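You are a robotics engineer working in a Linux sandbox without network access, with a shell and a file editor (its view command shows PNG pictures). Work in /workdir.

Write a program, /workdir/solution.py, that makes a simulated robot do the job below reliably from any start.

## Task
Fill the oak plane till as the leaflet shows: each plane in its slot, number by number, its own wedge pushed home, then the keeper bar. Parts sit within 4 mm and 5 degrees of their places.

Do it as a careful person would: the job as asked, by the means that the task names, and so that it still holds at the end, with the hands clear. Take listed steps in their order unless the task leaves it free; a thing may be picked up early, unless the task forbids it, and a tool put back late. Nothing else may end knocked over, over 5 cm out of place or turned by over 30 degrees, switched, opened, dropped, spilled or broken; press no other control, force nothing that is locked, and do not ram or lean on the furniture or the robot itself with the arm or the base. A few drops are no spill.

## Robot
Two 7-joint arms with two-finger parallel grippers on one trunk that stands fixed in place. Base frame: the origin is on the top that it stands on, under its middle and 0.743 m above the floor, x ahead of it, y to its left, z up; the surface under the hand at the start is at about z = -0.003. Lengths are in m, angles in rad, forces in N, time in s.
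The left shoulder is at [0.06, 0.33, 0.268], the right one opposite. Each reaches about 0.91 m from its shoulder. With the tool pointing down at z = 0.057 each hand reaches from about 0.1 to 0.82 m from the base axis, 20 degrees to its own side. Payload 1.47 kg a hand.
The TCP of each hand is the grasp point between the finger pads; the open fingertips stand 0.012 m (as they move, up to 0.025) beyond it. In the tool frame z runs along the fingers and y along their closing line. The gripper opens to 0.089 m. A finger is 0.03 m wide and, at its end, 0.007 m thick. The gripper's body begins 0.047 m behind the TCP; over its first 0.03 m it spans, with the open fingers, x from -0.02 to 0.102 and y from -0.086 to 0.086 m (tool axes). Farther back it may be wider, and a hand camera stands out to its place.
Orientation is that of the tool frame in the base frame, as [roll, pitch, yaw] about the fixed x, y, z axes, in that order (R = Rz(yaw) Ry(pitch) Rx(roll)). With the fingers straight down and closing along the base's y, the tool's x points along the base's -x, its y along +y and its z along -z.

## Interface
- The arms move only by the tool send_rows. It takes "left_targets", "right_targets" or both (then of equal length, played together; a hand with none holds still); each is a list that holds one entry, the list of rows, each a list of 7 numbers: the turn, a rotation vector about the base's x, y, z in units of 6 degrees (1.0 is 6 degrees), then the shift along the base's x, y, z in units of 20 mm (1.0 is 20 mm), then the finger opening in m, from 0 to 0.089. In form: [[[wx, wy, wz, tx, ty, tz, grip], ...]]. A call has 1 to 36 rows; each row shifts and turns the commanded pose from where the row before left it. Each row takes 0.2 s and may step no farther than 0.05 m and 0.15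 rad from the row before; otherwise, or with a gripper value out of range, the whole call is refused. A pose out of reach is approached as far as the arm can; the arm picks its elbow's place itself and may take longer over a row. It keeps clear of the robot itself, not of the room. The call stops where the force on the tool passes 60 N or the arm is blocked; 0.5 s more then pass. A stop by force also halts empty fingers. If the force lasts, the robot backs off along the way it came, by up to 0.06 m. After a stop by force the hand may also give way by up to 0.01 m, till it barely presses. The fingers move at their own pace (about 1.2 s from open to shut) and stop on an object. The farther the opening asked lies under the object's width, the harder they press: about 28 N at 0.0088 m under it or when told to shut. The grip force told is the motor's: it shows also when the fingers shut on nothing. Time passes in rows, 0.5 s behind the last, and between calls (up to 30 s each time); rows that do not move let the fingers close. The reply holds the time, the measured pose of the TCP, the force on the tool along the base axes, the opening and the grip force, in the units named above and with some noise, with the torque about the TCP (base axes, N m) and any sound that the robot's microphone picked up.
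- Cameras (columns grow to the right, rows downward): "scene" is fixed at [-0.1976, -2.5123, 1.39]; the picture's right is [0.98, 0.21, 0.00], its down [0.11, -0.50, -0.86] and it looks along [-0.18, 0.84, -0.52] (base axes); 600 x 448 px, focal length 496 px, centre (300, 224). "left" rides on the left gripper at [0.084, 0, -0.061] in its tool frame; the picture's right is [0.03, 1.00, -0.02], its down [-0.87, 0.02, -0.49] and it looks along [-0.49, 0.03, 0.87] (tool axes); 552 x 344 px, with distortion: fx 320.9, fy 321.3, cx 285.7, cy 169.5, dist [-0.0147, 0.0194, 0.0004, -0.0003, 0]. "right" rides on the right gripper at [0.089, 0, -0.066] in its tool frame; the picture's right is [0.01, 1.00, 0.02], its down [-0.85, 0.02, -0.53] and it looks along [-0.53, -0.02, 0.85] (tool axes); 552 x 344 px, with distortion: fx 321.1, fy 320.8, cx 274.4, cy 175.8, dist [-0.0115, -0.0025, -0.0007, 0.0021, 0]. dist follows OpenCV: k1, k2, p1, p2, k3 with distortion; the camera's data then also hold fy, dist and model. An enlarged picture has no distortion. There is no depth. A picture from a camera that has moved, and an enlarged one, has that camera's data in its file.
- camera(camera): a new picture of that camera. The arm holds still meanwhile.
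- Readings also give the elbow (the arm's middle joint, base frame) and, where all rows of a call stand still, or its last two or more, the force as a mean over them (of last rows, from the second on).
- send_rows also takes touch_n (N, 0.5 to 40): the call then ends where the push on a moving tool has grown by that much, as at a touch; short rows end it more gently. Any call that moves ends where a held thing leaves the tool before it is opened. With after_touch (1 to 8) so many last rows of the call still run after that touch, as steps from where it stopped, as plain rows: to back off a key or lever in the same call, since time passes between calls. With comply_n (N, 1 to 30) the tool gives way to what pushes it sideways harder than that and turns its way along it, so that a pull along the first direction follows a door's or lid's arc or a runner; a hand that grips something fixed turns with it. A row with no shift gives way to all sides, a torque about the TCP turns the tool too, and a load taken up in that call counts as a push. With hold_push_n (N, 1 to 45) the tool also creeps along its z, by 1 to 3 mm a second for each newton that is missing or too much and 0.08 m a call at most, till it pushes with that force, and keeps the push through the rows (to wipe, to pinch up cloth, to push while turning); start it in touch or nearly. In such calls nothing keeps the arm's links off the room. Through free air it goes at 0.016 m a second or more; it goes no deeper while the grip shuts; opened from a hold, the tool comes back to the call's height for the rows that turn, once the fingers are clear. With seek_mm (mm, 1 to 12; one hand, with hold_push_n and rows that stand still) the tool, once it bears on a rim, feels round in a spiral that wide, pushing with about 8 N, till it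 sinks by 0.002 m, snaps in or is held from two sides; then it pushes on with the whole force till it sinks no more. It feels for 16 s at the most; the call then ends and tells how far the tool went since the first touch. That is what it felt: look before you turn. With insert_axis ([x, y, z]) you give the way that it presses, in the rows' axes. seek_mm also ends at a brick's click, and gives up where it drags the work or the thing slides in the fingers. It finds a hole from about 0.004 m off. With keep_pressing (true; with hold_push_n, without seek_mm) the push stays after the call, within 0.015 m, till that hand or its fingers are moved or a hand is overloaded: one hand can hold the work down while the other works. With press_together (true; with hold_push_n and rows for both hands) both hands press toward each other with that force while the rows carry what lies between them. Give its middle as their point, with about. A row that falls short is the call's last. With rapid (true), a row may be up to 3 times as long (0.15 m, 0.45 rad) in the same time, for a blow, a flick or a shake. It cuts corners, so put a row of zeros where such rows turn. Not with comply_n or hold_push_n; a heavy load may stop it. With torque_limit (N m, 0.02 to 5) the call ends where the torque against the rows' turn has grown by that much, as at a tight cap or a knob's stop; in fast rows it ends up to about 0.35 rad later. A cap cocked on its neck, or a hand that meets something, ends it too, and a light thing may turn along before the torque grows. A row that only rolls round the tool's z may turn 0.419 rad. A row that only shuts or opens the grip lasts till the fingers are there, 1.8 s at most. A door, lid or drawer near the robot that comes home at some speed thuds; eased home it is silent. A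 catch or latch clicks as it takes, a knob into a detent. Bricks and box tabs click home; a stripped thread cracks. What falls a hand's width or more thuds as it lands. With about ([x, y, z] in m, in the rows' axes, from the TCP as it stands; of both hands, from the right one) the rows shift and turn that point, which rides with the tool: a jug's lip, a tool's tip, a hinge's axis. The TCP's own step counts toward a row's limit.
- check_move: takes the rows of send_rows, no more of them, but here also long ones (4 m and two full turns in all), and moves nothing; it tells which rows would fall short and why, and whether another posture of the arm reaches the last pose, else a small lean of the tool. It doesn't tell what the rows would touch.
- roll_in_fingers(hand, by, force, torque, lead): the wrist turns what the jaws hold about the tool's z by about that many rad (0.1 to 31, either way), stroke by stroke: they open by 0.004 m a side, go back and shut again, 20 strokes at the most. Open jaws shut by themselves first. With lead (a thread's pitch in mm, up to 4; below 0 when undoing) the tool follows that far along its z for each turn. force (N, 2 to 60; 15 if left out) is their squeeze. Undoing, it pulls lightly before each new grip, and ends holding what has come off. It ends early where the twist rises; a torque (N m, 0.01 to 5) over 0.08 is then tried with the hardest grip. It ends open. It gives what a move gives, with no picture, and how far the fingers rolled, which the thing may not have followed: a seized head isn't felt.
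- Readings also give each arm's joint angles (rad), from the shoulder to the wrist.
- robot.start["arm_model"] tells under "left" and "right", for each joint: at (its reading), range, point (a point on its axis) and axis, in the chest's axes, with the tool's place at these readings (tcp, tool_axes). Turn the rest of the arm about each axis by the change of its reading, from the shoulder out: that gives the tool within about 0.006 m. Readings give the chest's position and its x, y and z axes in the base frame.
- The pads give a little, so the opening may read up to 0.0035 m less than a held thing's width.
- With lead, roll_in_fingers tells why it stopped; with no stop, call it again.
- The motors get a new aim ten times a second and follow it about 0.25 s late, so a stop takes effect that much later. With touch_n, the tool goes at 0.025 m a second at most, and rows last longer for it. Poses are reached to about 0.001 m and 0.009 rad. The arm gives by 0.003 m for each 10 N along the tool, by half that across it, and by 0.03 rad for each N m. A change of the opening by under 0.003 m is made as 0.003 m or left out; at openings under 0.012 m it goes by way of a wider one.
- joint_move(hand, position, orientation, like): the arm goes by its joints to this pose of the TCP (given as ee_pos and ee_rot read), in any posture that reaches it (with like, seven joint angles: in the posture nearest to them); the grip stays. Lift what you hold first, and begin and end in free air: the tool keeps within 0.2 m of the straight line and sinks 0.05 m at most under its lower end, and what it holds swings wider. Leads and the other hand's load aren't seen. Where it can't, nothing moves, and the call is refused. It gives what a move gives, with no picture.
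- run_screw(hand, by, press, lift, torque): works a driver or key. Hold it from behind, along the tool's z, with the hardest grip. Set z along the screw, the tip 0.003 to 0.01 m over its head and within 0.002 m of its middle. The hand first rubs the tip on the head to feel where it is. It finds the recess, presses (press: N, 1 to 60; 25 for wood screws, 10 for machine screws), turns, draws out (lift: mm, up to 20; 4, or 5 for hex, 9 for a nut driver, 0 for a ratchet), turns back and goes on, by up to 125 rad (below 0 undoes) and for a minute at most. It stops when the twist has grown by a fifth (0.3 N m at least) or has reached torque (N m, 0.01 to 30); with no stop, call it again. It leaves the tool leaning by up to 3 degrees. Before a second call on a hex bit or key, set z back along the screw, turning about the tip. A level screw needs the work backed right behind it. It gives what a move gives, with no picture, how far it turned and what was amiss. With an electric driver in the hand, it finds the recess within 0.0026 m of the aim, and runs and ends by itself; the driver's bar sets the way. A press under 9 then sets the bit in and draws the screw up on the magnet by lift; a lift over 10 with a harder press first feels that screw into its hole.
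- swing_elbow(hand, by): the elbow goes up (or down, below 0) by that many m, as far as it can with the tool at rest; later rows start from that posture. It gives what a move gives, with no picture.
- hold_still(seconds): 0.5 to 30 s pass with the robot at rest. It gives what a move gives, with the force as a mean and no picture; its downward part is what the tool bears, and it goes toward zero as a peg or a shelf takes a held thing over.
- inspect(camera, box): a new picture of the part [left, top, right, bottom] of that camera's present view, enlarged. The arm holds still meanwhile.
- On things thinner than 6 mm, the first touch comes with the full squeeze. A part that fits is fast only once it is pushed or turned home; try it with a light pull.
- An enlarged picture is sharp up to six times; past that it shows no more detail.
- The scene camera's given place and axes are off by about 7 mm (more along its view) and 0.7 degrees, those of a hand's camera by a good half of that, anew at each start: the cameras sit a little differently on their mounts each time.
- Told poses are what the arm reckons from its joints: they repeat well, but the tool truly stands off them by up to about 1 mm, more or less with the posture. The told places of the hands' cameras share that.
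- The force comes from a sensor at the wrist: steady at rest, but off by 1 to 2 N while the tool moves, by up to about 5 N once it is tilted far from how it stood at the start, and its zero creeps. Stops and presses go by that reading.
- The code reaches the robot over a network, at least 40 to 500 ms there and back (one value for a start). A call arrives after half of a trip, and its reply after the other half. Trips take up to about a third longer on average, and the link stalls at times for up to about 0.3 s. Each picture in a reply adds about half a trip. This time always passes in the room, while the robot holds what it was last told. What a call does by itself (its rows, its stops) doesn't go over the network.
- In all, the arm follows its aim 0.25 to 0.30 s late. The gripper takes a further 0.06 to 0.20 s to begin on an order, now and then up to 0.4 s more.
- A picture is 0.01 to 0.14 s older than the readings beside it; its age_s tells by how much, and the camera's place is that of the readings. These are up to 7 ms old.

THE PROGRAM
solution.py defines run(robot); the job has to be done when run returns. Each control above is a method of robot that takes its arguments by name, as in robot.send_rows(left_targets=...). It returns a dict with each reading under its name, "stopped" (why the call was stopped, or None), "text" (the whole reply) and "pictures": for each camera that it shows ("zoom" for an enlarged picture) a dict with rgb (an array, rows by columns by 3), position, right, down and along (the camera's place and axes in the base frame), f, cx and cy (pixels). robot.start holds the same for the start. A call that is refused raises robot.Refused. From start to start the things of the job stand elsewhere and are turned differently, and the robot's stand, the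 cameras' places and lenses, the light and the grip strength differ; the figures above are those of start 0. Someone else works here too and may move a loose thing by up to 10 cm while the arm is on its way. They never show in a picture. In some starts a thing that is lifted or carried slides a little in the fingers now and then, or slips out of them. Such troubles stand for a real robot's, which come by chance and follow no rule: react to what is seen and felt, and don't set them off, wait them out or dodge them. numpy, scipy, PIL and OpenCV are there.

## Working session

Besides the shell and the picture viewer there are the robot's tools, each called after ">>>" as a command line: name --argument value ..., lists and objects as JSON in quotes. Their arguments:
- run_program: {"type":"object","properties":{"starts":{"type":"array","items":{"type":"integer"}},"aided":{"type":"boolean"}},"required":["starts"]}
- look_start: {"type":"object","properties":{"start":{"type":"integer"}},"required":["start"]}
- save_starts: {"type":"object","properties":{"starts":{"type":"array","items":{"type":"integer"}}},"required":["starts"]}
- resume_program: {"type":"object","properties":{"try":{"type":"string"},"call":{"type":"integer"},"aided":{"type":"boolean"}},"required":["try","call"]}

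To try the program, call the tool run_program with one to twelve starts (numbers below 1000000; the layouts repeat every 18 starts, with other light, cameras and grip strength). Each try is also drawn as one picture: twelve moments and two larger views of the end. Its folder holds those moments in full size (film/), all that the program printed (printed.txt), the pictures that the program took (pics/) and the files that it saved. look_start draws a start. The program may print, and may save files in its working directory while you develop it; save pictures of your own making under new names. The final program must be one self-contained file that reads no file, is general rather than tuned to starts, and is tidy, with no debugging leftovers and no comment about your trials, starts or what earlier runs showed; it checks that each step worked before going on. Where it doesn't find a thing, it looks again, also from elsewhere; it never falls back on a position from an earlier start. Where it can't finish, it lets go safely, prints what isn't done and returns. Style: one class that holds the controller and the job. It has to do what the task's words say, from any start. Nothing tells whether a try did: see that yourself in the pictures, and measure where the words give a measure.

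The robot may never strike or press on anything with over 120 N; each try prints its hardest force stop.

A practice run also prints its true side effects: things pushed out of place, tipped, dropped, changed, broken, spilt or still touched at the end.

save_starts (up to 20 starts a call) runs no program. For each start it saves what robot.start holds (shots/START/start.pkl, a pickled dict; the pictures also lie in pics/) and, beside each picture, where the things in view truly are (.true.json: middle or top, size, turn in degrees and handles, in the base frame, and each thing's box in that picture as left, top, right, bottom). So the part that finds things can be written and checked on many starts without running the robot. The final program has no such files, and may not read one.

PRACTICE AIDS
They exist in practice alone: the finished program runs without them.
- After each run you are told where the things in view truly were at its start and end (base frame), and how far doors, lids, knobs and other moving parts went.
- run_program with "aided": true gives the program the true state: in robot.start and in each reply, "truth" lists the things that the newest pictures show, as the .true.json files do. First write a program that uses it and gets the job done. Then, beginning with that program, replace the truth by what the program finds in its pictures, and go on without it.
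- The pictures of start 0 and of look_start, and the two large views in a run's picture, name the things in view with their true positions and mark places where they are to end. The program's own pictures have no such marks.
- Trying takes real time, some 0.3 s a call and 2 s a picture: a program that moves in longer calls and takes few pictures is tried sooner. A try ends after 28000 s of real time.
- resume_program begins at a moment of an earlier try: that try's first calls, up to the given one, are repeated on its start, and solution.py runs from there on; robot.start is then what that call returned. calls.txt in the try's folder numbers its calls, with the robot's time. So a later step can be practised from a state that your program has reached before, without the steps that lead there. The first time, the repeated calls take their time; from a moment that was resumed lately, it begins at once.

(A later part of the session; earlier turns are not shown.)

>>> run_program --starts '[0]' --aided true

```text
start 0: the program ran to its end; ended at 26 s after 34 calls; force stops 1, the hardest at 101 N; side effects: none; picture: runs/003_start0/film.png
truly, at the start (base frame, m): black plane middle [0.351, 0.301, 0.03], turned 174.0 degrees; black wedge middle [0.312, -0.105, 0.016], turned -171.0 degrees; orange plane middle [0.35, 0.249, 0.03], turned -179.0 degrees; orange wedge middle [0.332, -0.239, 0.016], turned -171.0 degrees; cream plane middle [0.28, 0.379, 0.03], turned -8.0 degrees; cream wedge middle [0.522, -0.169, 0.008], turned 102.0 degrees; red plane middle [0.25, 0.546, 0.03], turned 176.0 degrees; red wedge middle [0.325, -0.194, 0.016], turned -171.0 degrees; brown plane middle [0.277, 0.437, 0.03], turned -4.0 degrees; brown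 wedge middle [0.319, -0.15, 0.016], turned -171.0 degrees; keeper bar middle [0.292, -0.364, 0.003], turned 21.0 degrees; oak plane till middle [0.351, 0.079, 0.051], turned -88.0 degrees; leaflet middle [0.61, 0.17, 0.129], turned -78.0 degrees; wedge rest middle [0.323, -0.194, 0.004], turned -81.0 degrees
truly, at the end (base frame, m): black plane middle [0.351, 0.301, 0.03], turned 174.0 degrees; black wedge middle [0.312, -0.105, 0.016], turned -171.0 degrees; orange plane middle [0.35, 0.249, 0.03], turned -179.0 degrees; orange wedge middle [0.332, -0.239, 0.016], turned -171.0 degrees; cream plane middle [0.28, 0.379, 0.03], turned -8.0 degrees; cream wedge middle [0.522, -0.169, 0.008], turned 102.0 degrees; red plane middle [0.25, 0.546, 0.03], turned 176.0 degrees; red wedge middle [0.325, -0.194, 0.016], turned -171.0 degrees; brown plane middle [0.277, 0.437, 0.03], turned -4.0 degrees; brown wedge middle [0.319, -0.15, 0.016], turned -171.0 degrees; keeper bar middle [0.292, -0.364, 0.003], turned 21.0 degrees; wedge rest middle [0.323, -0.194, 0.004], turned -81.0 degrees; small thumb plane middle [0.236, -0.742, 0.007], turned 53.0 degrees; flat blue tin middle [0.396, -0.744, 0.005], turned -135.0 degrees
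right_grip_force', 'right_joint angles', 'right_elbow', "right joints allow a turn about the tool's z of", 'chest position', 'chest axes', 'truth', 'pictures']) dict_keys([])
taken
dict_keys(['stopped', 'text', 'taken', 'truth', 'pictures'])
1.22 times; it has an f, cx and cy of its own {'position': array([0.2736, 0.0977, 0.3528]), 'right': array([-0.2076,  0.9779, -0.0253]), 'down': array([0.5336, 0.1349, 0.8349]), 'along': array([ 0.8198,  0.1598, -0.5499]), 'f': 392.7, 'cx': 276.5, 'cy': 192.6, 'age_s': 0.04, 'rgb': (347, 552, 3)}
2.28 times; it has an f, cx and cy of its own {'position': array([0.2737, 0.0977, 0.3528]), 'right': array([-0.2075,  0.9779, -0.0251]), 'down': array([0.5338, 0.1347, 0.8348]), 'along': array([ 0.8198,  0.1597, -0.55  ]), 'f': 733.0, 'cx': 586.2, 'cy': 359.6, 'age_s': 0.017, 'rgb': (347, 552, 3)}
2.30 times; it has an f, cx and cy of its own {'position': array([0.2737, 0.0977, 0.3528]), 'right': array([-0.2073,  0.978 , -0.025 ]), 'down': array([0.5339, 0.1345, 0.8348]), 'along': array([ 0.8197,  0.1597, -0.5501]), 'f': 738.2, 'cx': 286.7, 'cy': 359.8, 'age_s': 0.037, 'rgb': (347, 552, 3)}
2.30 times; it has an f, cx and cy of its own {'position': array([0.2737, 0.0977, 0.3528]), 'right': array([-0.2073,  0.978 , -0.0249]), 'down': array([0.534 , 0.1345, 0.8348]), 'along': array([ 0.8197,  0.1597, -0.5501]), 'f': 737.4, 'cx': -36.3, 'cy': 359.7, 'age_s': 0.047, 'rgb': (347, 552, 3)}
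2.28 times; it has an f, cx and cy of its own {'position': array([0.2737, 0.0977, 0.3528]), 'right': array([-0.2073,  0.978 , -0.0249]), 'down': array([0.534 , 0.1344, 0.8347]), 'along': array([ 0.8196,  0.1597, -0.5502]), 'f': 733.4, 'cx': 586.2, 'cy': 59.1, 'age_s': 0.024, 'rgb': (347, 552, 3)}
2.30 times; it has an f, cx and cy of its own {'position': array([0.2737, 0.0977, 0.3528]), 'right': array([-0.2073,  0.978 , -0.0249]), 'down': array([0.5341, 0.1344, 0.8347]), 'along': array([ 0.8196,  0.1597, -0.5502]), 'f': 738.2, 'cx': 286.7, 'cy': 59.3, 'age_s': 0.034, 'rgb': (347, 552, 3)}
2.30 times; it has an f, cx and cy of its own {'position': array([0.2737, 0.0977, 0.3528]), 'right': array([-0.2073,  0.978 , -0.0249]), 'down': array([0.5341, 0.1344, 0.8347]), 'along': array([ 0.8196,  0.1597, -0.5503]), 'f': 737.0, 'cx': -36.2, 'cy': 59.2, 'age_s': 0.02, 'rgb': (347, 552, 3)}
stopped stopped in row 12 (left hand): the force on the tool passed its limit at 101 N (the readings are from after the stop); the commanded pose is now the measured one
```

```bash
cd /workdir/runs/003_start0 && ls . film pics && head -c 5000 printed.txt | tail -c 2200; cat calls.txt | cut -c1-200
```

```text
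.:
calls.txt
film
film.png
k.pkl
k.png
kz.pkl
kz.png
leaf.pkl
leaf.png
leaf0.pkl
leaf0.png
leaf1.pkl
leaf1.png
leaf2.pkl
leaf2.png
leaf3.pkl
leaf3.png
leaf4.pkl
leaf4.png
leaf5.pkl
leaf5.png
leaf6.pkl
leaf6.png
p.pkl
p.png
p2.pkl
p2.png
p2z.pkl
p2z.png
pics
printed.txt
pz.pkl
pz.png
solution.py
till.pkl
till.png
till2.pkl
till2.png
till2z.pkl
till2z.png
till3.pkl
till3.png
till3z.pkl
till3z.png
tillz.pkl
tillz.png
w.pkl
w.png
w2.pkl
w2.png
w2z.pkl
w2z.png
wz.pkl
wz.png

film:
00_0s.png
01_0s.png
02_6s.png
03_6s.png
04_14s.png
05_14s.png
06_21s.png
07_21s.png
08_26s.png
09_26s.png
10_26s.png
11_26s.png

pics:
000_left.json
000_left.png
000_right.json
000_right.png
000_scene.json
000_scene.png
002_right.json
002_right.png
003_zoom.json
003_zoom.png
004_zoom.json
004_zoom.png
005_zoom.json
005_zoom.png
006_zoom.json
006_zoom.png
007_zoom.json
007_zoom.png
008_zoom.json
008_zoom.png
009_zoom.json
009_zoom.png
011_right.json
011_right.png
012_zoom.json
012_zoom.png
015_right.json
015_right.png
016_zoom.json
016_zoom.png
018_right.json
018_right.png
019_zoom.json
019_zoom.png
022_right.json
022_right.png
023_zoom.json
023_zoom.png
025_right.json
025_right.png
026_zoom.json
026_zoom.png
030_right.json
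030_right.png
031_zoom.json
031_zoom.png
033_left.json
033_left.png
034_zoom.json
034_zoom.png
037_left.json
037_left.png
038_zoom.json
038_zoom.png
0, 1.0]]
dict_keys(['stopped', 'text', 'clock', 'left_ee_pos', 'left_ee_rot', 'left_contact_force', 'left_wrist_torque', 'left_gripper_width', 'left_grip_force', 'left_joint angles', 'left_elbow', 'right_ee_pos', 'right_ee_rot', 'right_contact_force', 'right_wrist_torque', 'right_gripper_width', 'right_grip_force', 'right_joint angles', 'right_elbow', "right joints allow a turn about the tool's z of", 'chest position', 'chest axes', 'truth', 'pictures']) dict_keys([])
taken
dict_keys(['stopped', 'text', 'taken', 'truth', 'pictures'])
1.22 times; it has an f, cx and cy of its own {'position': array([0.2736, 0.0977, 0.3528]), 'right': array([-0.2076,  0.9779, -0.0253]), 'down': array([0.5336, 0.1349, 0.8349]), 'along': array([ 0.8198,  0.1598, -0.5499]), 'f': 392.7, 'cx': 276.5, 'cy': 192.6, 'age_s': 0.04, 'rgb': (347, 552, 3)}
2.28 times; it has an f, cx and cy of its own {'position': array([0.2737, 0.0977, 0.3528]), 'right': array([-0.2075,  0.9779, -0.0251]), 'down': array([0.5338, 0.1347, 0.8348]), 'along': array([ 0.8198,  0.1597, -0.55  ]), 'f': 733.0, 'cx': 586.2, 'cy': 359.6, 'age_s': 0.017, 'rgb': (347, 552, 3)}
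2.30 times; it has an f, cx and cy of its own {'position': array([0.2737, 0.0977, 0.3528]), 'right': array([-0.2073,  0.978 , -0.025 ]), 'down': array([0.5339, 0.1345, 0.8348]), 'along': array([ 0.8197,  0.1597, -0.5501]), 'f': 738.2, 'cx': 286.7, 'cy': 359.8, 'age_s': 0.037, 'rgb': (347, 552, 3)}
2.30 times; it has an f, cx and cy of its own {'position': array([0.2737, 0.0977, 0.3528]), 'right': array([-0.2073,  0.978 , -0.0249]), 'down': array([0.534 , 0.1345, 0.8348]), 'along': array([ 0.8197,  0.1597, -0.5501]), 'f': 737.4, 'cx': -36.3, 'cy': 359.7, 'age_s': 0.047, 'rgb': (347, 552, 3)}
2.28 times; it has an f, cx and cy of its own {'position': array([0.2737, 0.0977, 0.3528]), 'right': array([-0.2073,  0.978 , -0.0249]), 'down': array([0.534 , 0.1344, 0.8347]), 'along': array([ 0.8196,  0.1597, -0.5502]), 'f': 733.4, 'cx': 586.2, 'cy': 59.1, 'age_s': 0.024, 'rgb': (347, 552, 3)}
2.30 times; it has an f, cx and cy of its own {'position': array([0.2737, 0.0977, 0.3528]), 'right': array([-0.2073,  0.978 , -0.0249]), 'down': array([0.5341, 0.1344,1 1.4 s send_rows
2 1.5 s camera
3 1.6 s inspect
4 1.7 s inspect
5 1.8 s inspect
6 1.9 s inspect
7 2.0 s inspect
8 2.1 s inspect
9 2.3 s inspect
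10 4.3 s send_rows
11 4.4 s camera
12 4.5 s inspect
13 5.9 s send_rows
14 6.0 s camera
15 6.1 s inspect
16 10.3 s send_rows
17 10.4 s camera
18 10.5 s inspect
19 14.3 s send_rows
20 14.4 s camera
21 14.5 s inspect
22 16.1 s send_rows
23 16.2 s camera
24 16.3 s inspect
25 18.2 s send_rows
26 20.8 s send_rows
27 20.8 s camera
28 20.9 s inspect
29 23.0 s send_rows
30 23.1 s camera
31 23.2 s inspect
32 26.2 s send_rows
33 26.3 s camera
34 26.4 s inspect
```

View /workdir/runs/003_start0/film.png

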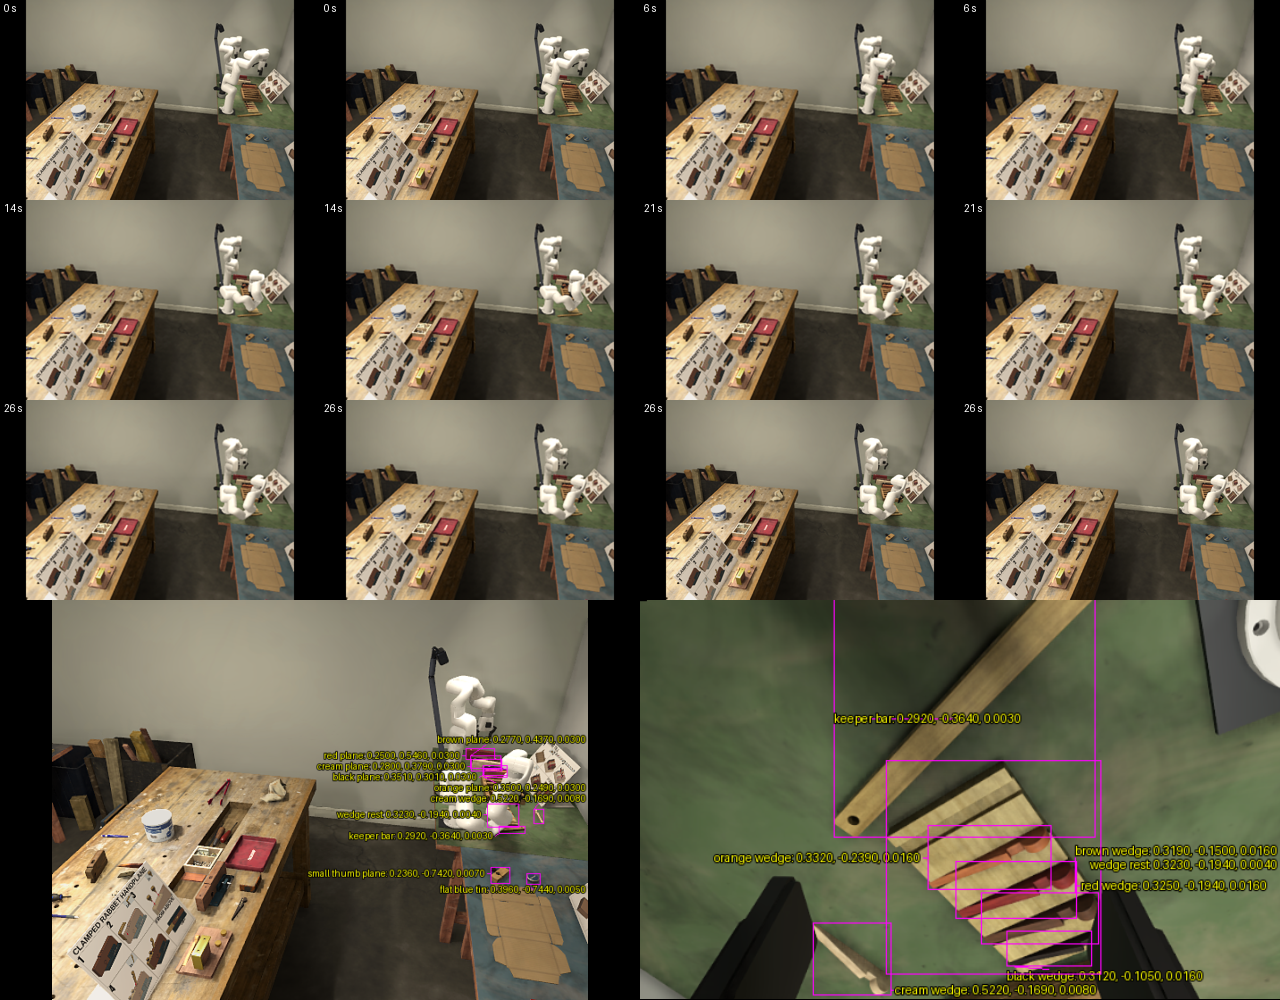

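```bash
cd /workdir && cat > dev/mont.py <<'E'
import sys,cv2,numpy as np
out=sys.argv[1]; cols=int(sys.argv[2]); sc=float(sys.argv[3])
ims=[cv2.imread(f) for f in sys.argv[4:]]
ims=[cv2.resize(i,None,fx=sc,fy=sc,interpolation=cv2.INTER_CUBIC if sc>1 else cv2.INTER_AREA) for i in ims]
H=max(i.shape[0] for i in ims);W=max(i.shape[1] for i in ims)
rows=(len(ims)+cols-1)//cols
M=np.zeros((rows*H,cols*W,3),np.uint8)
for k,(i,f) in enumerate(zip(ims,sys.argv[4:])):
    cv2.putText(i,'/'.join(f.split('/')[-2:])[-30:],(3,12),0,.4,(0,255,255))
    M[k//cols*H:k//cols*H+i.shape[0],k%cols*W:k%cols*W+i.shape[1]]=i
cv2.imwrite(out,M)
E
R=runs/003_start0; python3 dev/mont.py pics/m1.png 1 2.5 $R/leaf0.png;  python3 dev/mont.py pics/m2.png 2 1.6 $R/leaf6.png $R/leaf5.png $R/leaf4.png $R/leaf3.png $R/leaf2.png $R/leaf1.png; python3 dev/mont.py pics/m3.png 2 1.6 $R/till*.png; python3 dev/mont.py pics/m4.png 2 1.6 $R/w*.png $R/k*.png; python3 dev/mont.py pics/m5.png 2 1.6 $R/p*.png; grep -A22 "^clock" $R/printed.txt | cut -c1-300
```

```text
clock: 1.4
left_ee_pos: [0.1529, 0.6085, 0.308]
left_ee_rot: [-3.14, -0.002, 3.14]
left_contact_force: [0.0, -0.2, 0.2]
left_wrist_torque: [0.03, 0.01, 0.0]
left_gripper_width: 0.0888
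left_grip_force: 0.1
left_joint angles: [-1.145, -0.641, -0.075, 2.374, -0.047, 1.41, 1.943]
left_elbow: [0.001, 0.2102, 0.534]
right_ee_pos: [0.3803, 0.1204, 0.3295]
right_ee_rot: [-3.139, 0.434, -2.928]
right_contact_force: [0.0, -0.3, 0.1]
right_wrist_torque: [0.03, 0.02, 0.02]
right_gripper_width: 0.0888
right_grip_force: 0.0
right_joint angles: [0.913, 0.019, 0.157, 1.84, -0.387, 1.025, -2.124]
right_elbow: [0.0892, -0.279, 0.5601]
right joints allow a turn about the tool's z of: [5.061, -0.873]
chest position: [0.0001, 0.0, 0.2681]
chest axes: [[1.0, 0.0, 0.0], [0.0, 1.0, 0.0], [0.0, 0.0, 1.0]]
dict_keys(['stopped', 'text', 'clock', 'left_ee_pos', 'left_ee_rot', 'left_contact_force', 'left_wrist_torque', 'left_gripper_width', 'left_grip_force', 'left_joint angles', 'left_elbow', 'right_ee_pos', 'right_ee_rot', 'right_contact_force', 'right_wrist_torque', 'right_gripper_width', 'right_grip_
taken
dict_keys(['stopped', 'text', 'taken', 'truth', 'pictures'])
```

View /workdir/pics/m1.png

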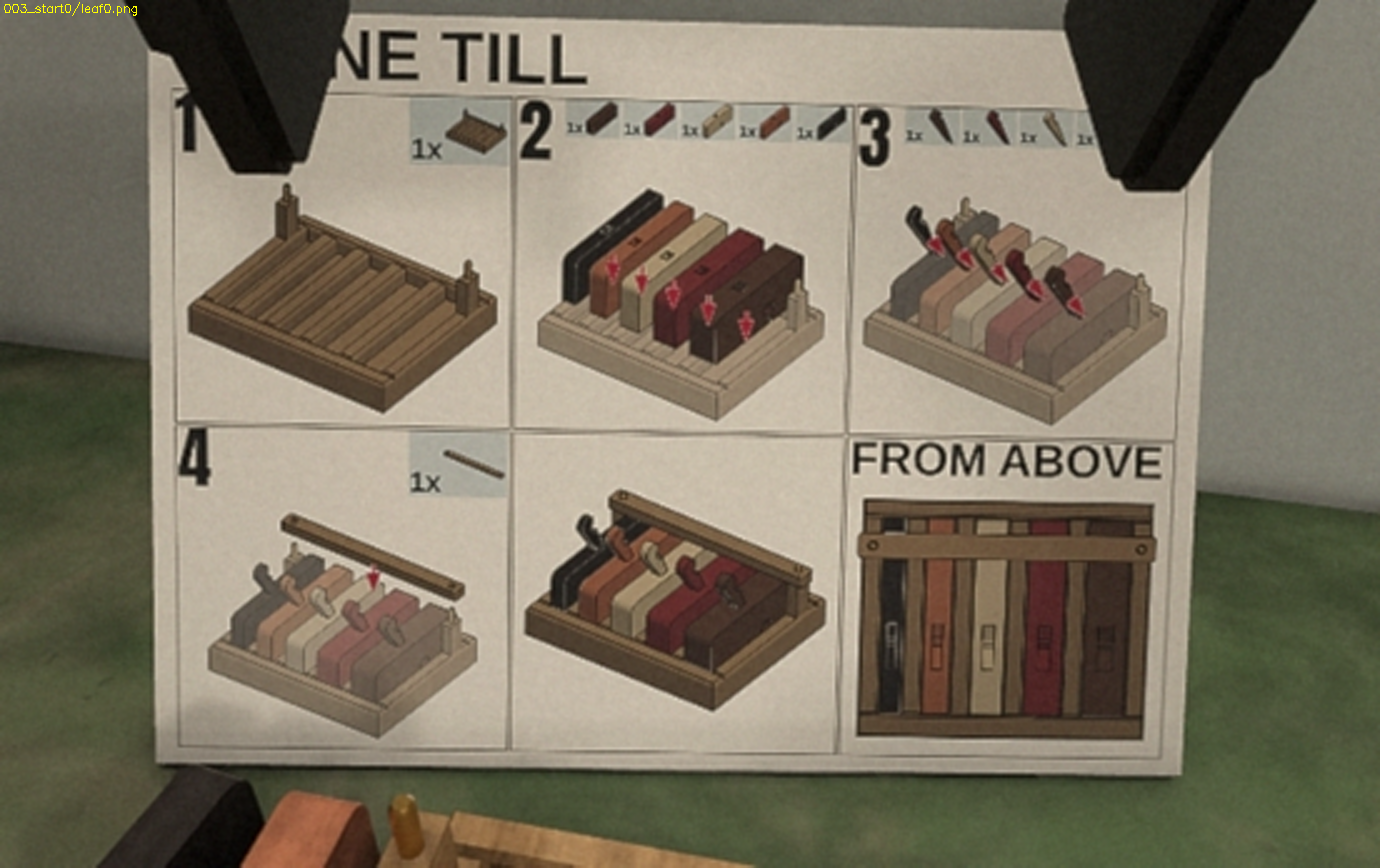

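View /workdir/pics/m2.png

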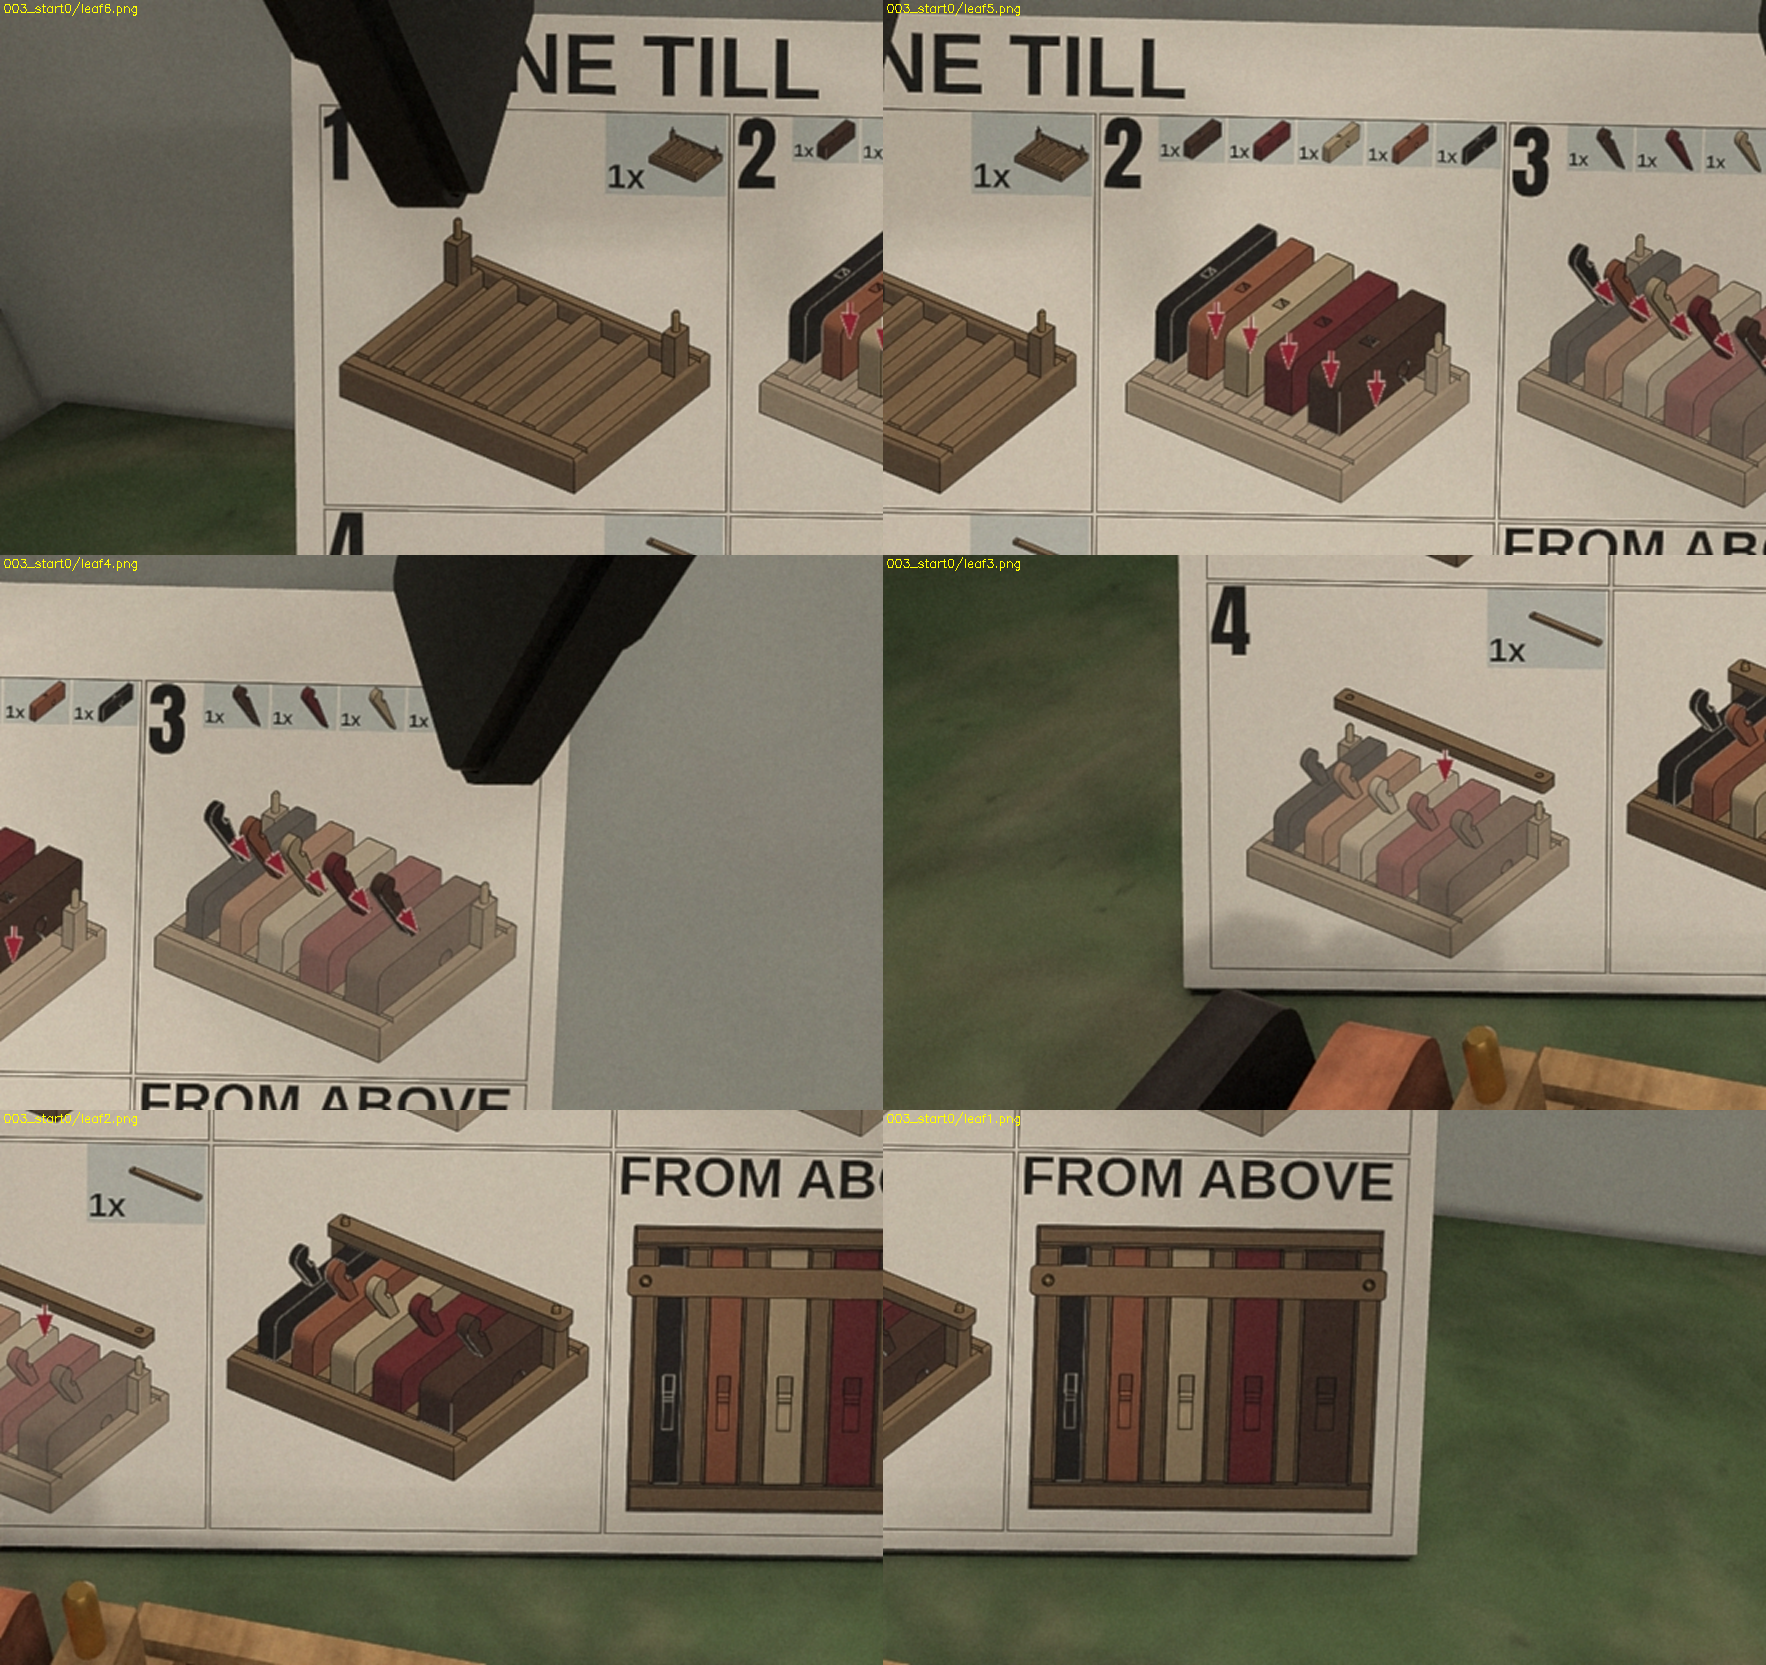

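View /workdir/pics/m3.png

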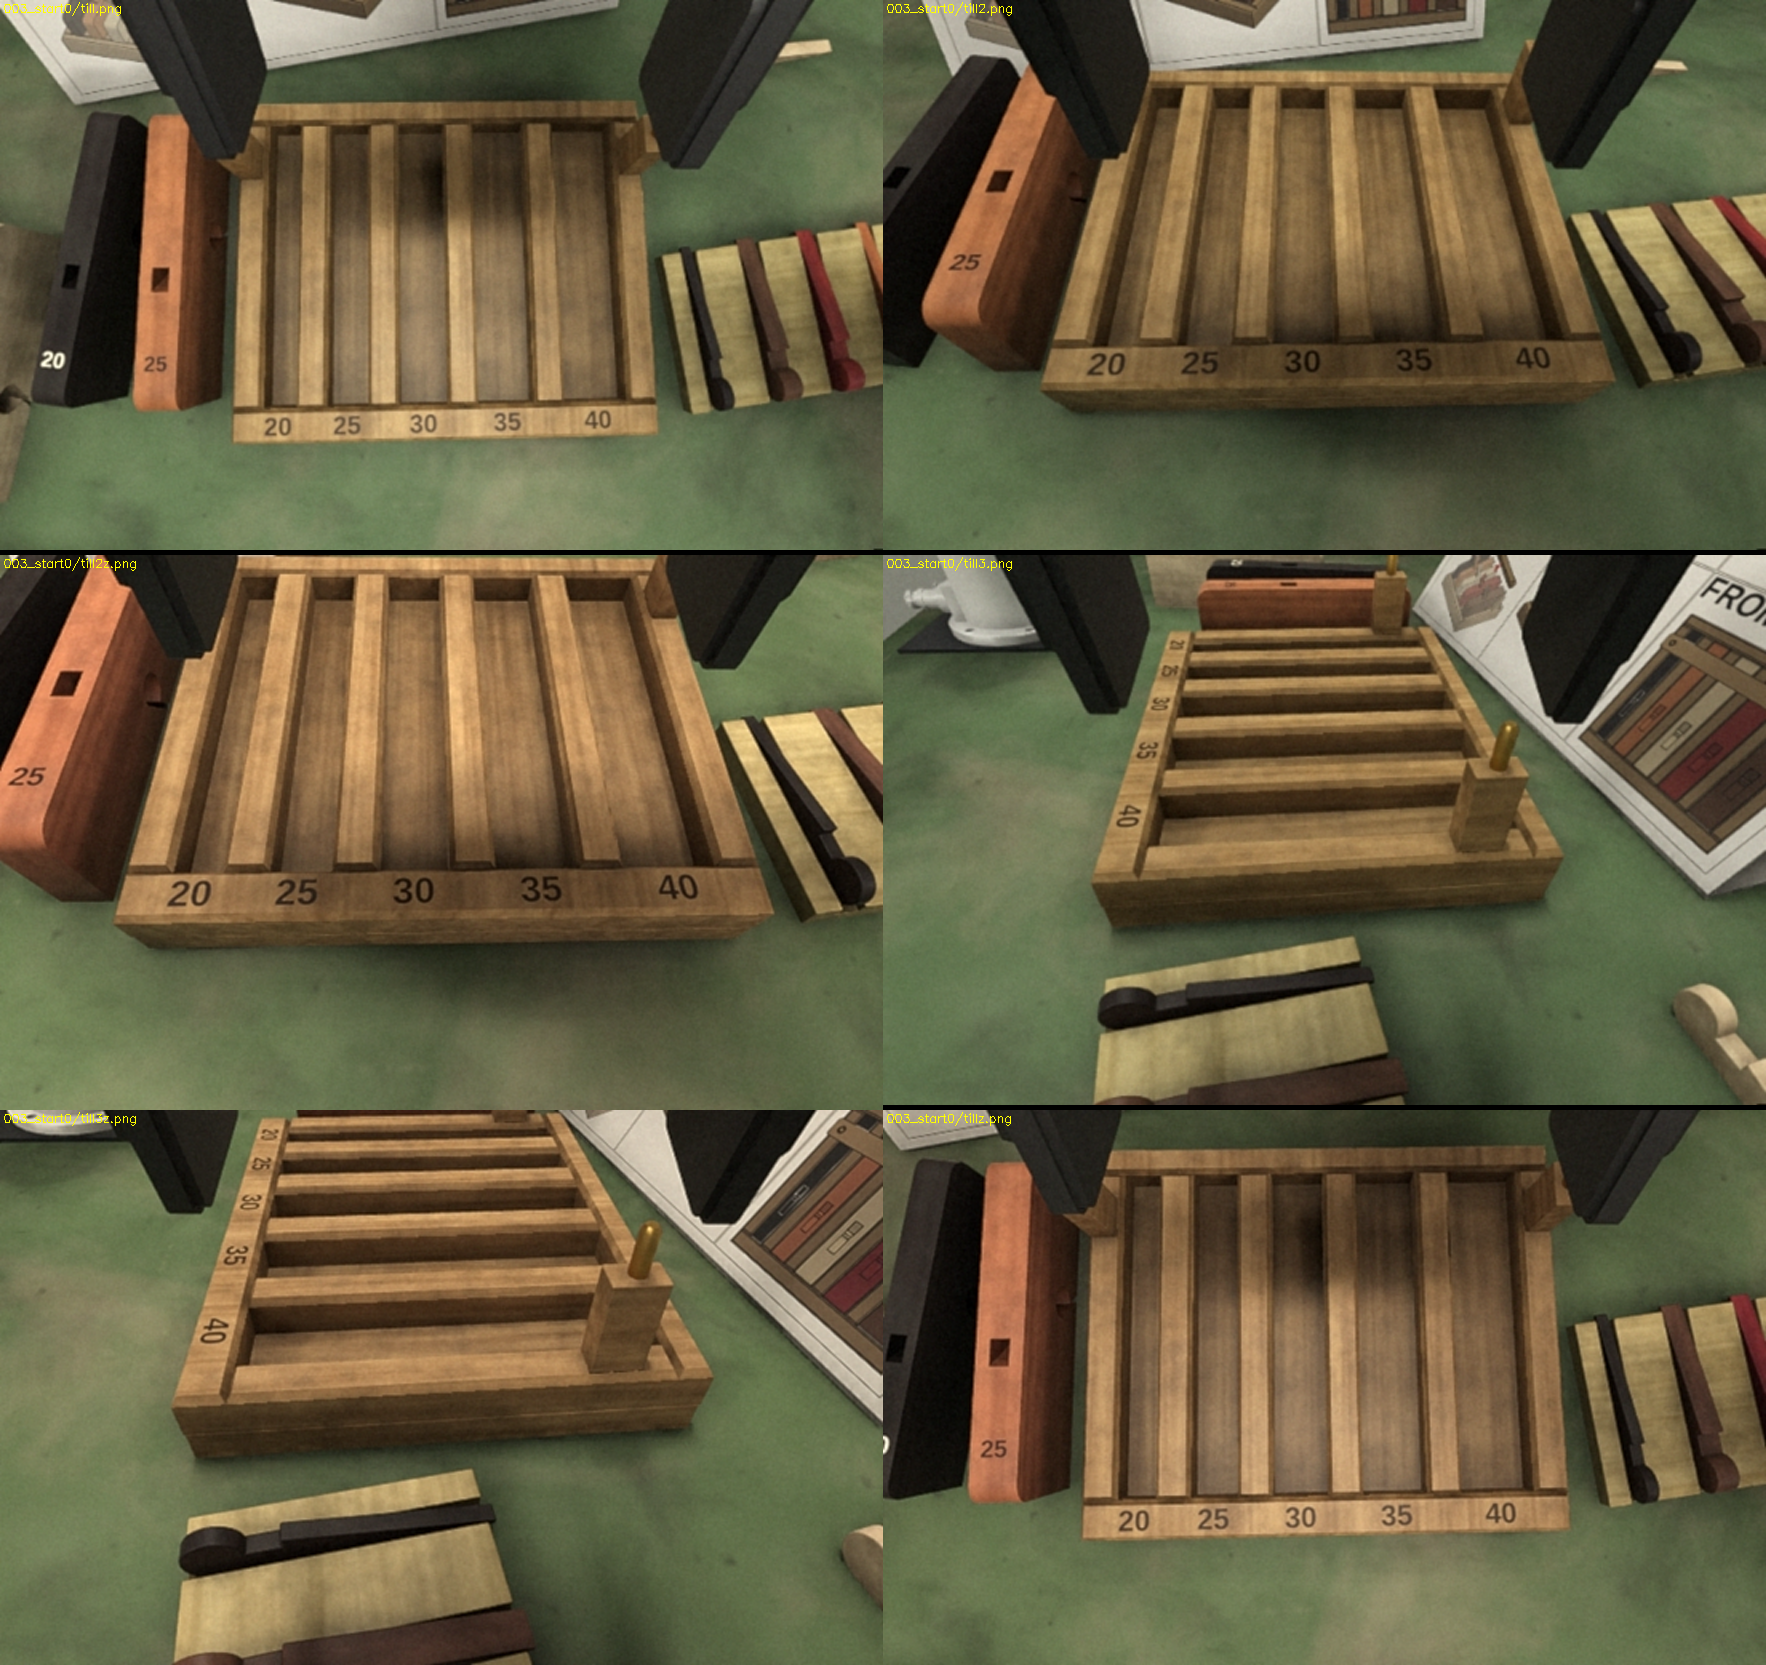

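View /workdir/pics/m4.png

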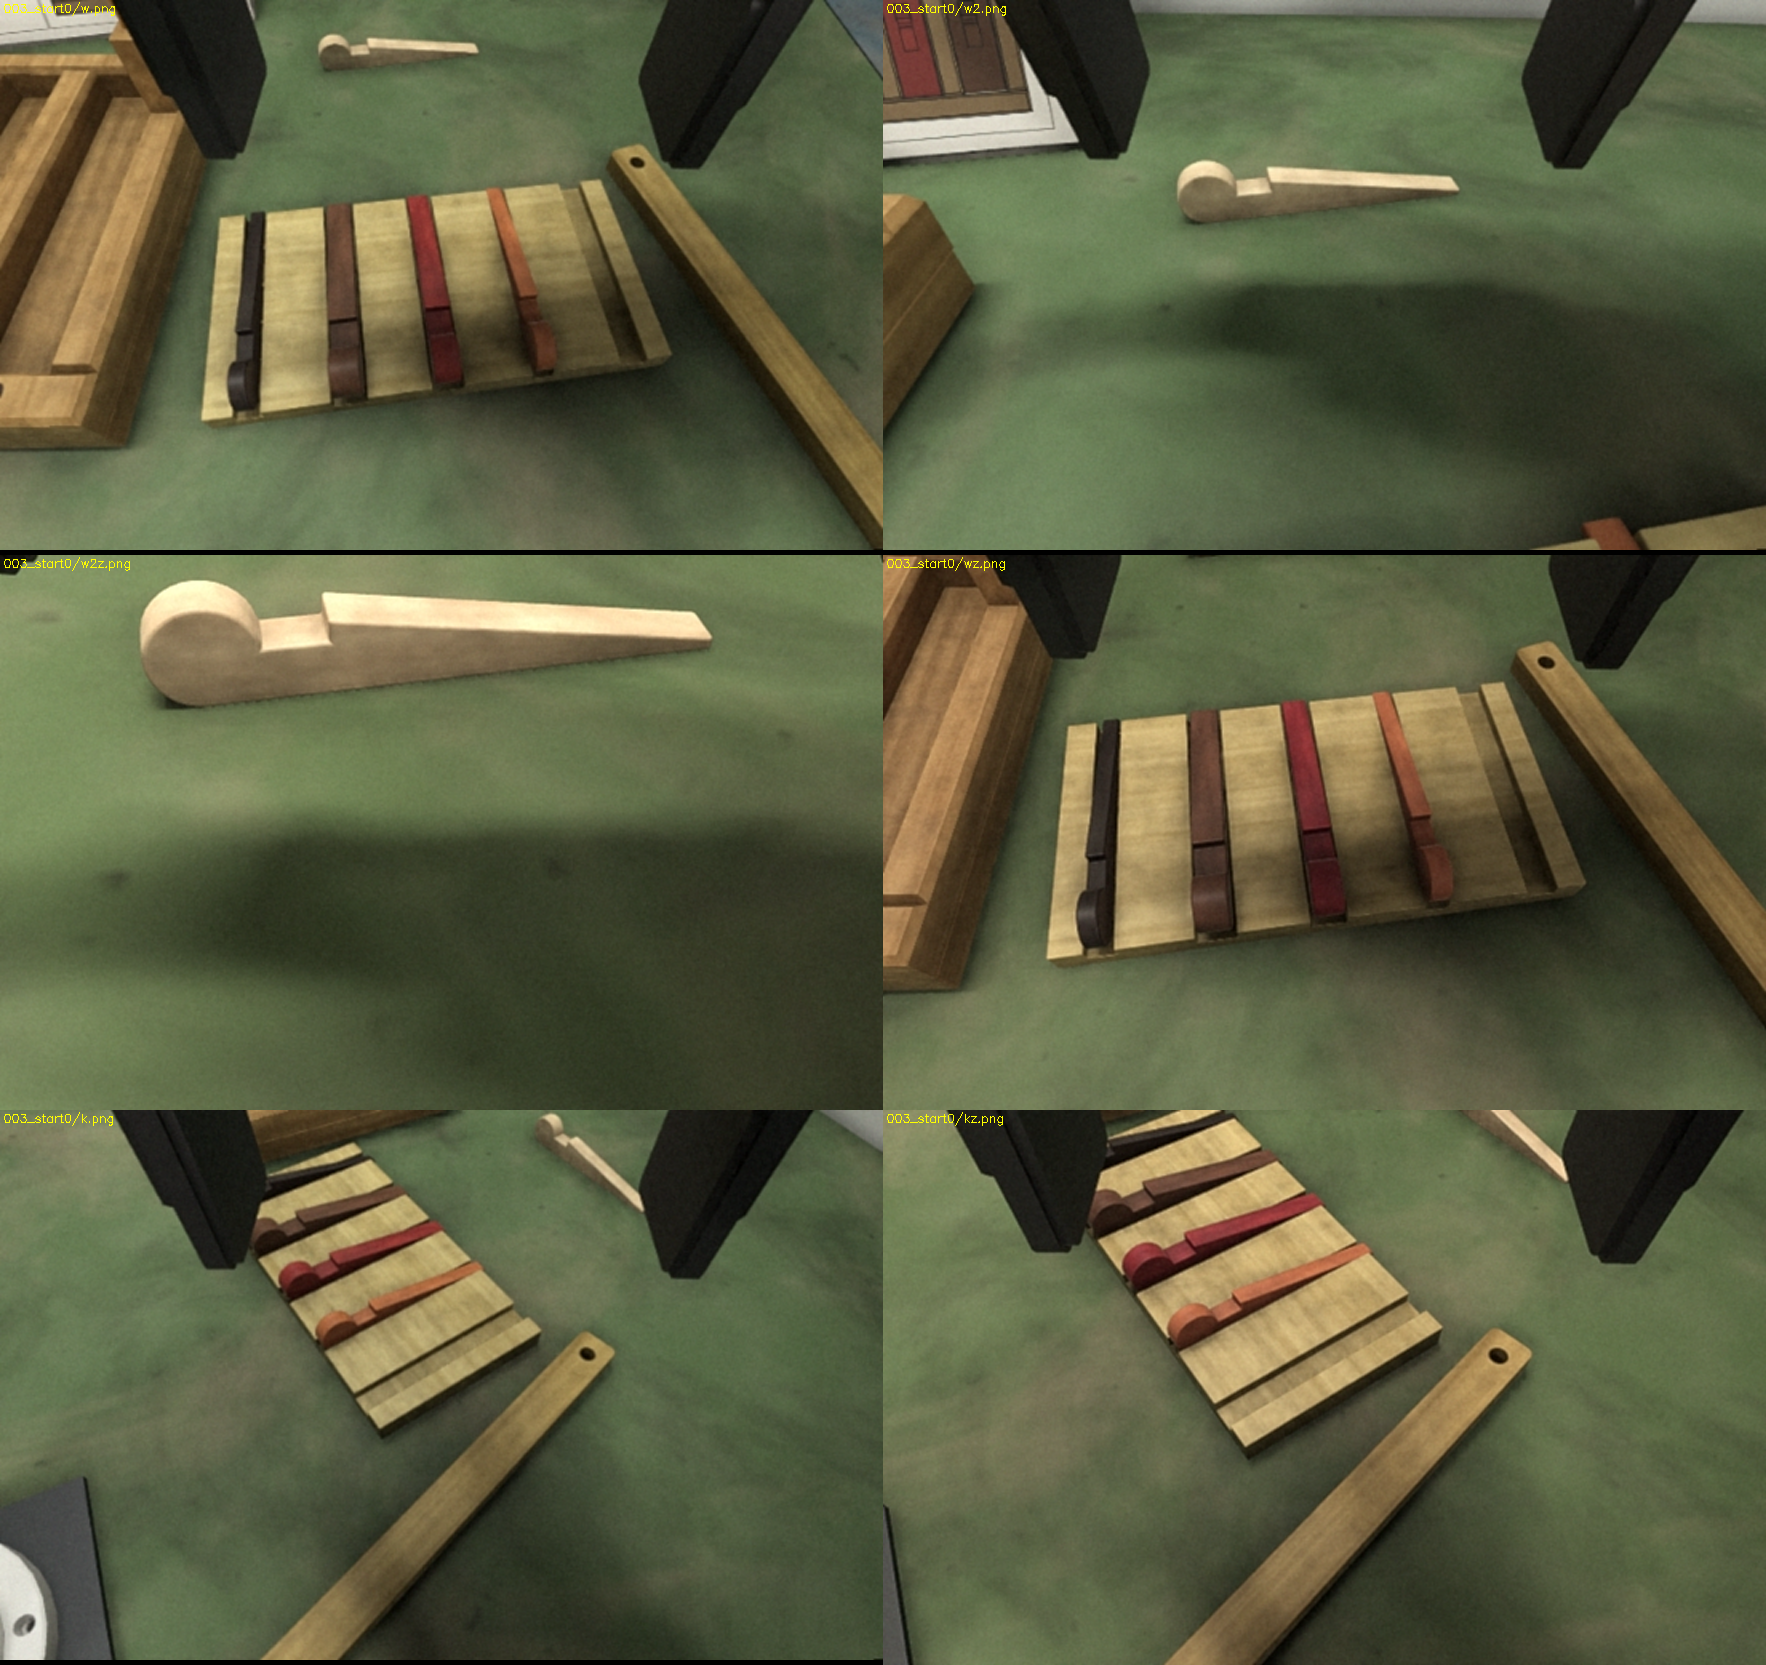

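View /workdir/pics/m5.png

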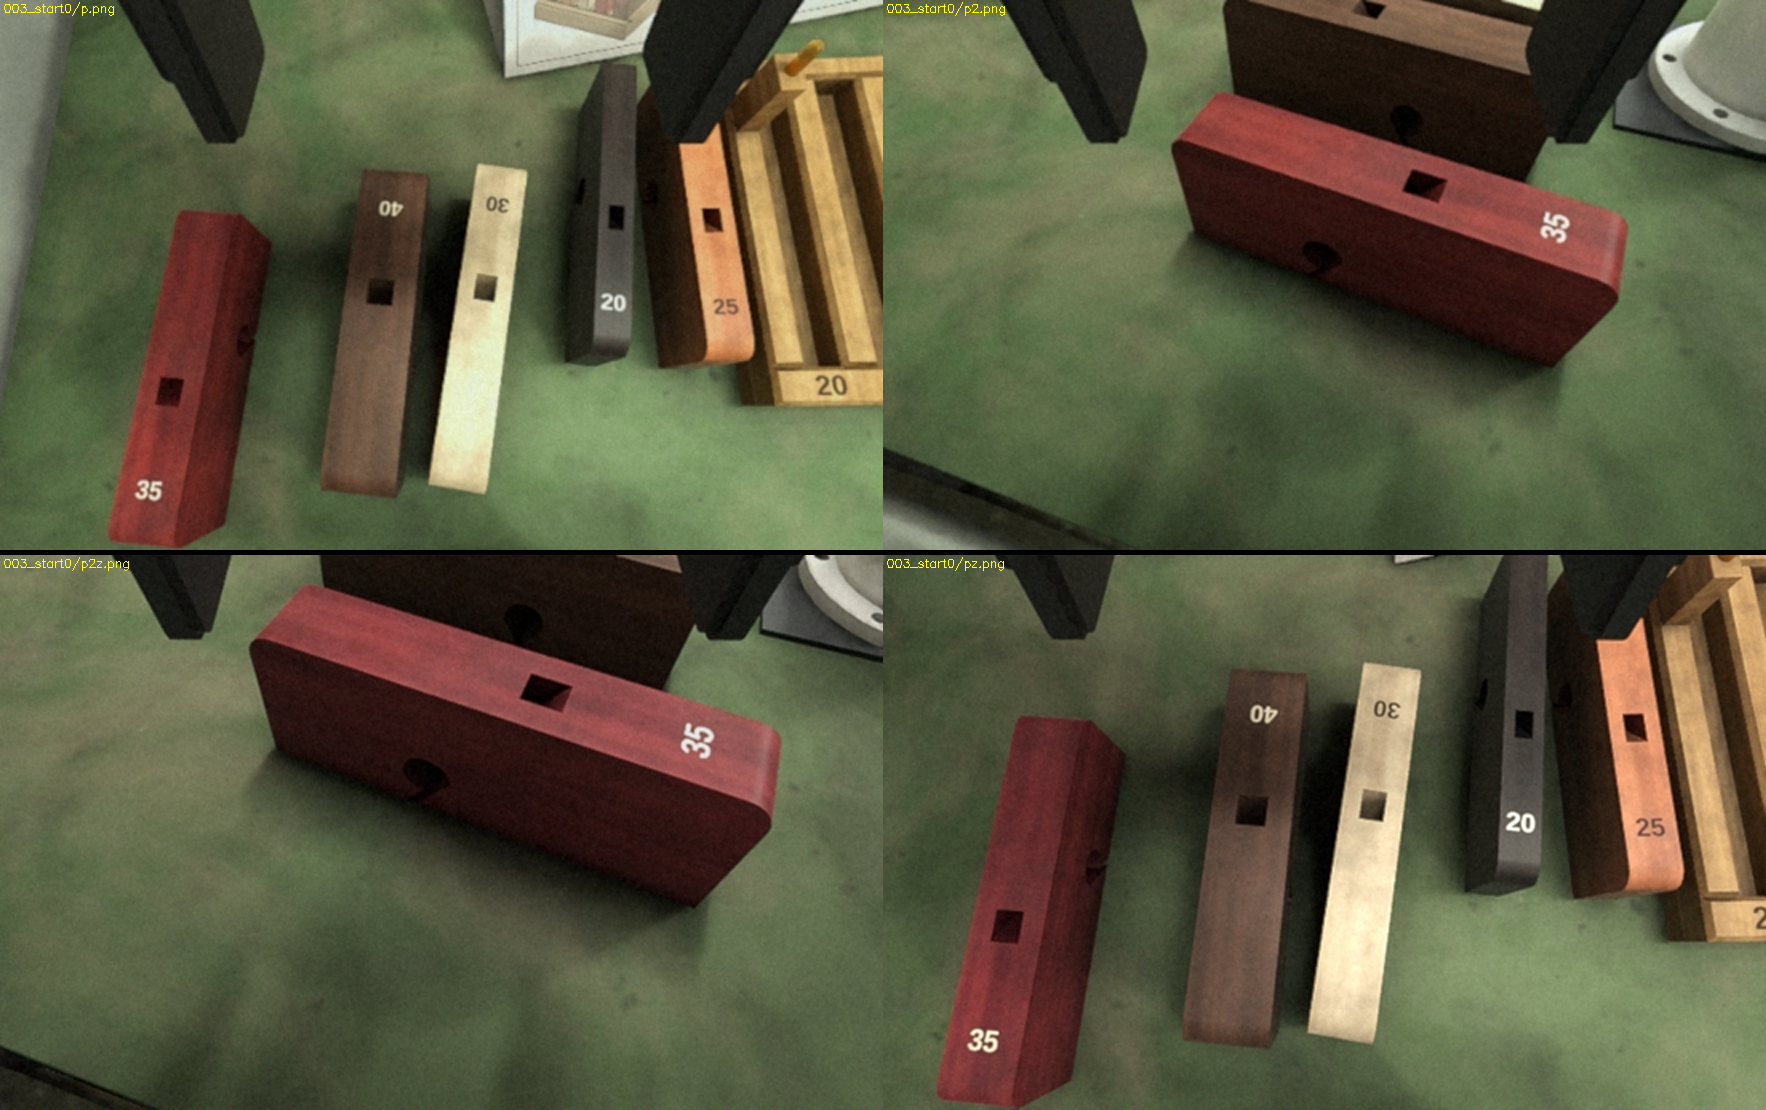

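```bash
cd /workdir && python3 - <<'E'
import cv2,numpy as np
for cam in('right','left','scene'):
    ims=[]
    for s in range(18):
        i=cv2.imread(f'shots/{s}/pics/000_{cam}.png')
        if cam!='scene': i=i[::-1,::-1]
        i=cv2.resize(i,(414,258) if cam!='scene' else (400,299),interpolation=cv2.INTER_AREA)
        cv2.putText(i,str(s),(3,20),0,.7,(0,255,255),2); ims.append(i)
    ims+= [ims[0]*0]*2
    cv2.imwrite(f'pics/all_{cam}.png',np.vstack([np.hstack(ims[i:i+4]) for i in range(0,20,4)]))
E
```

```text
(no output)
```

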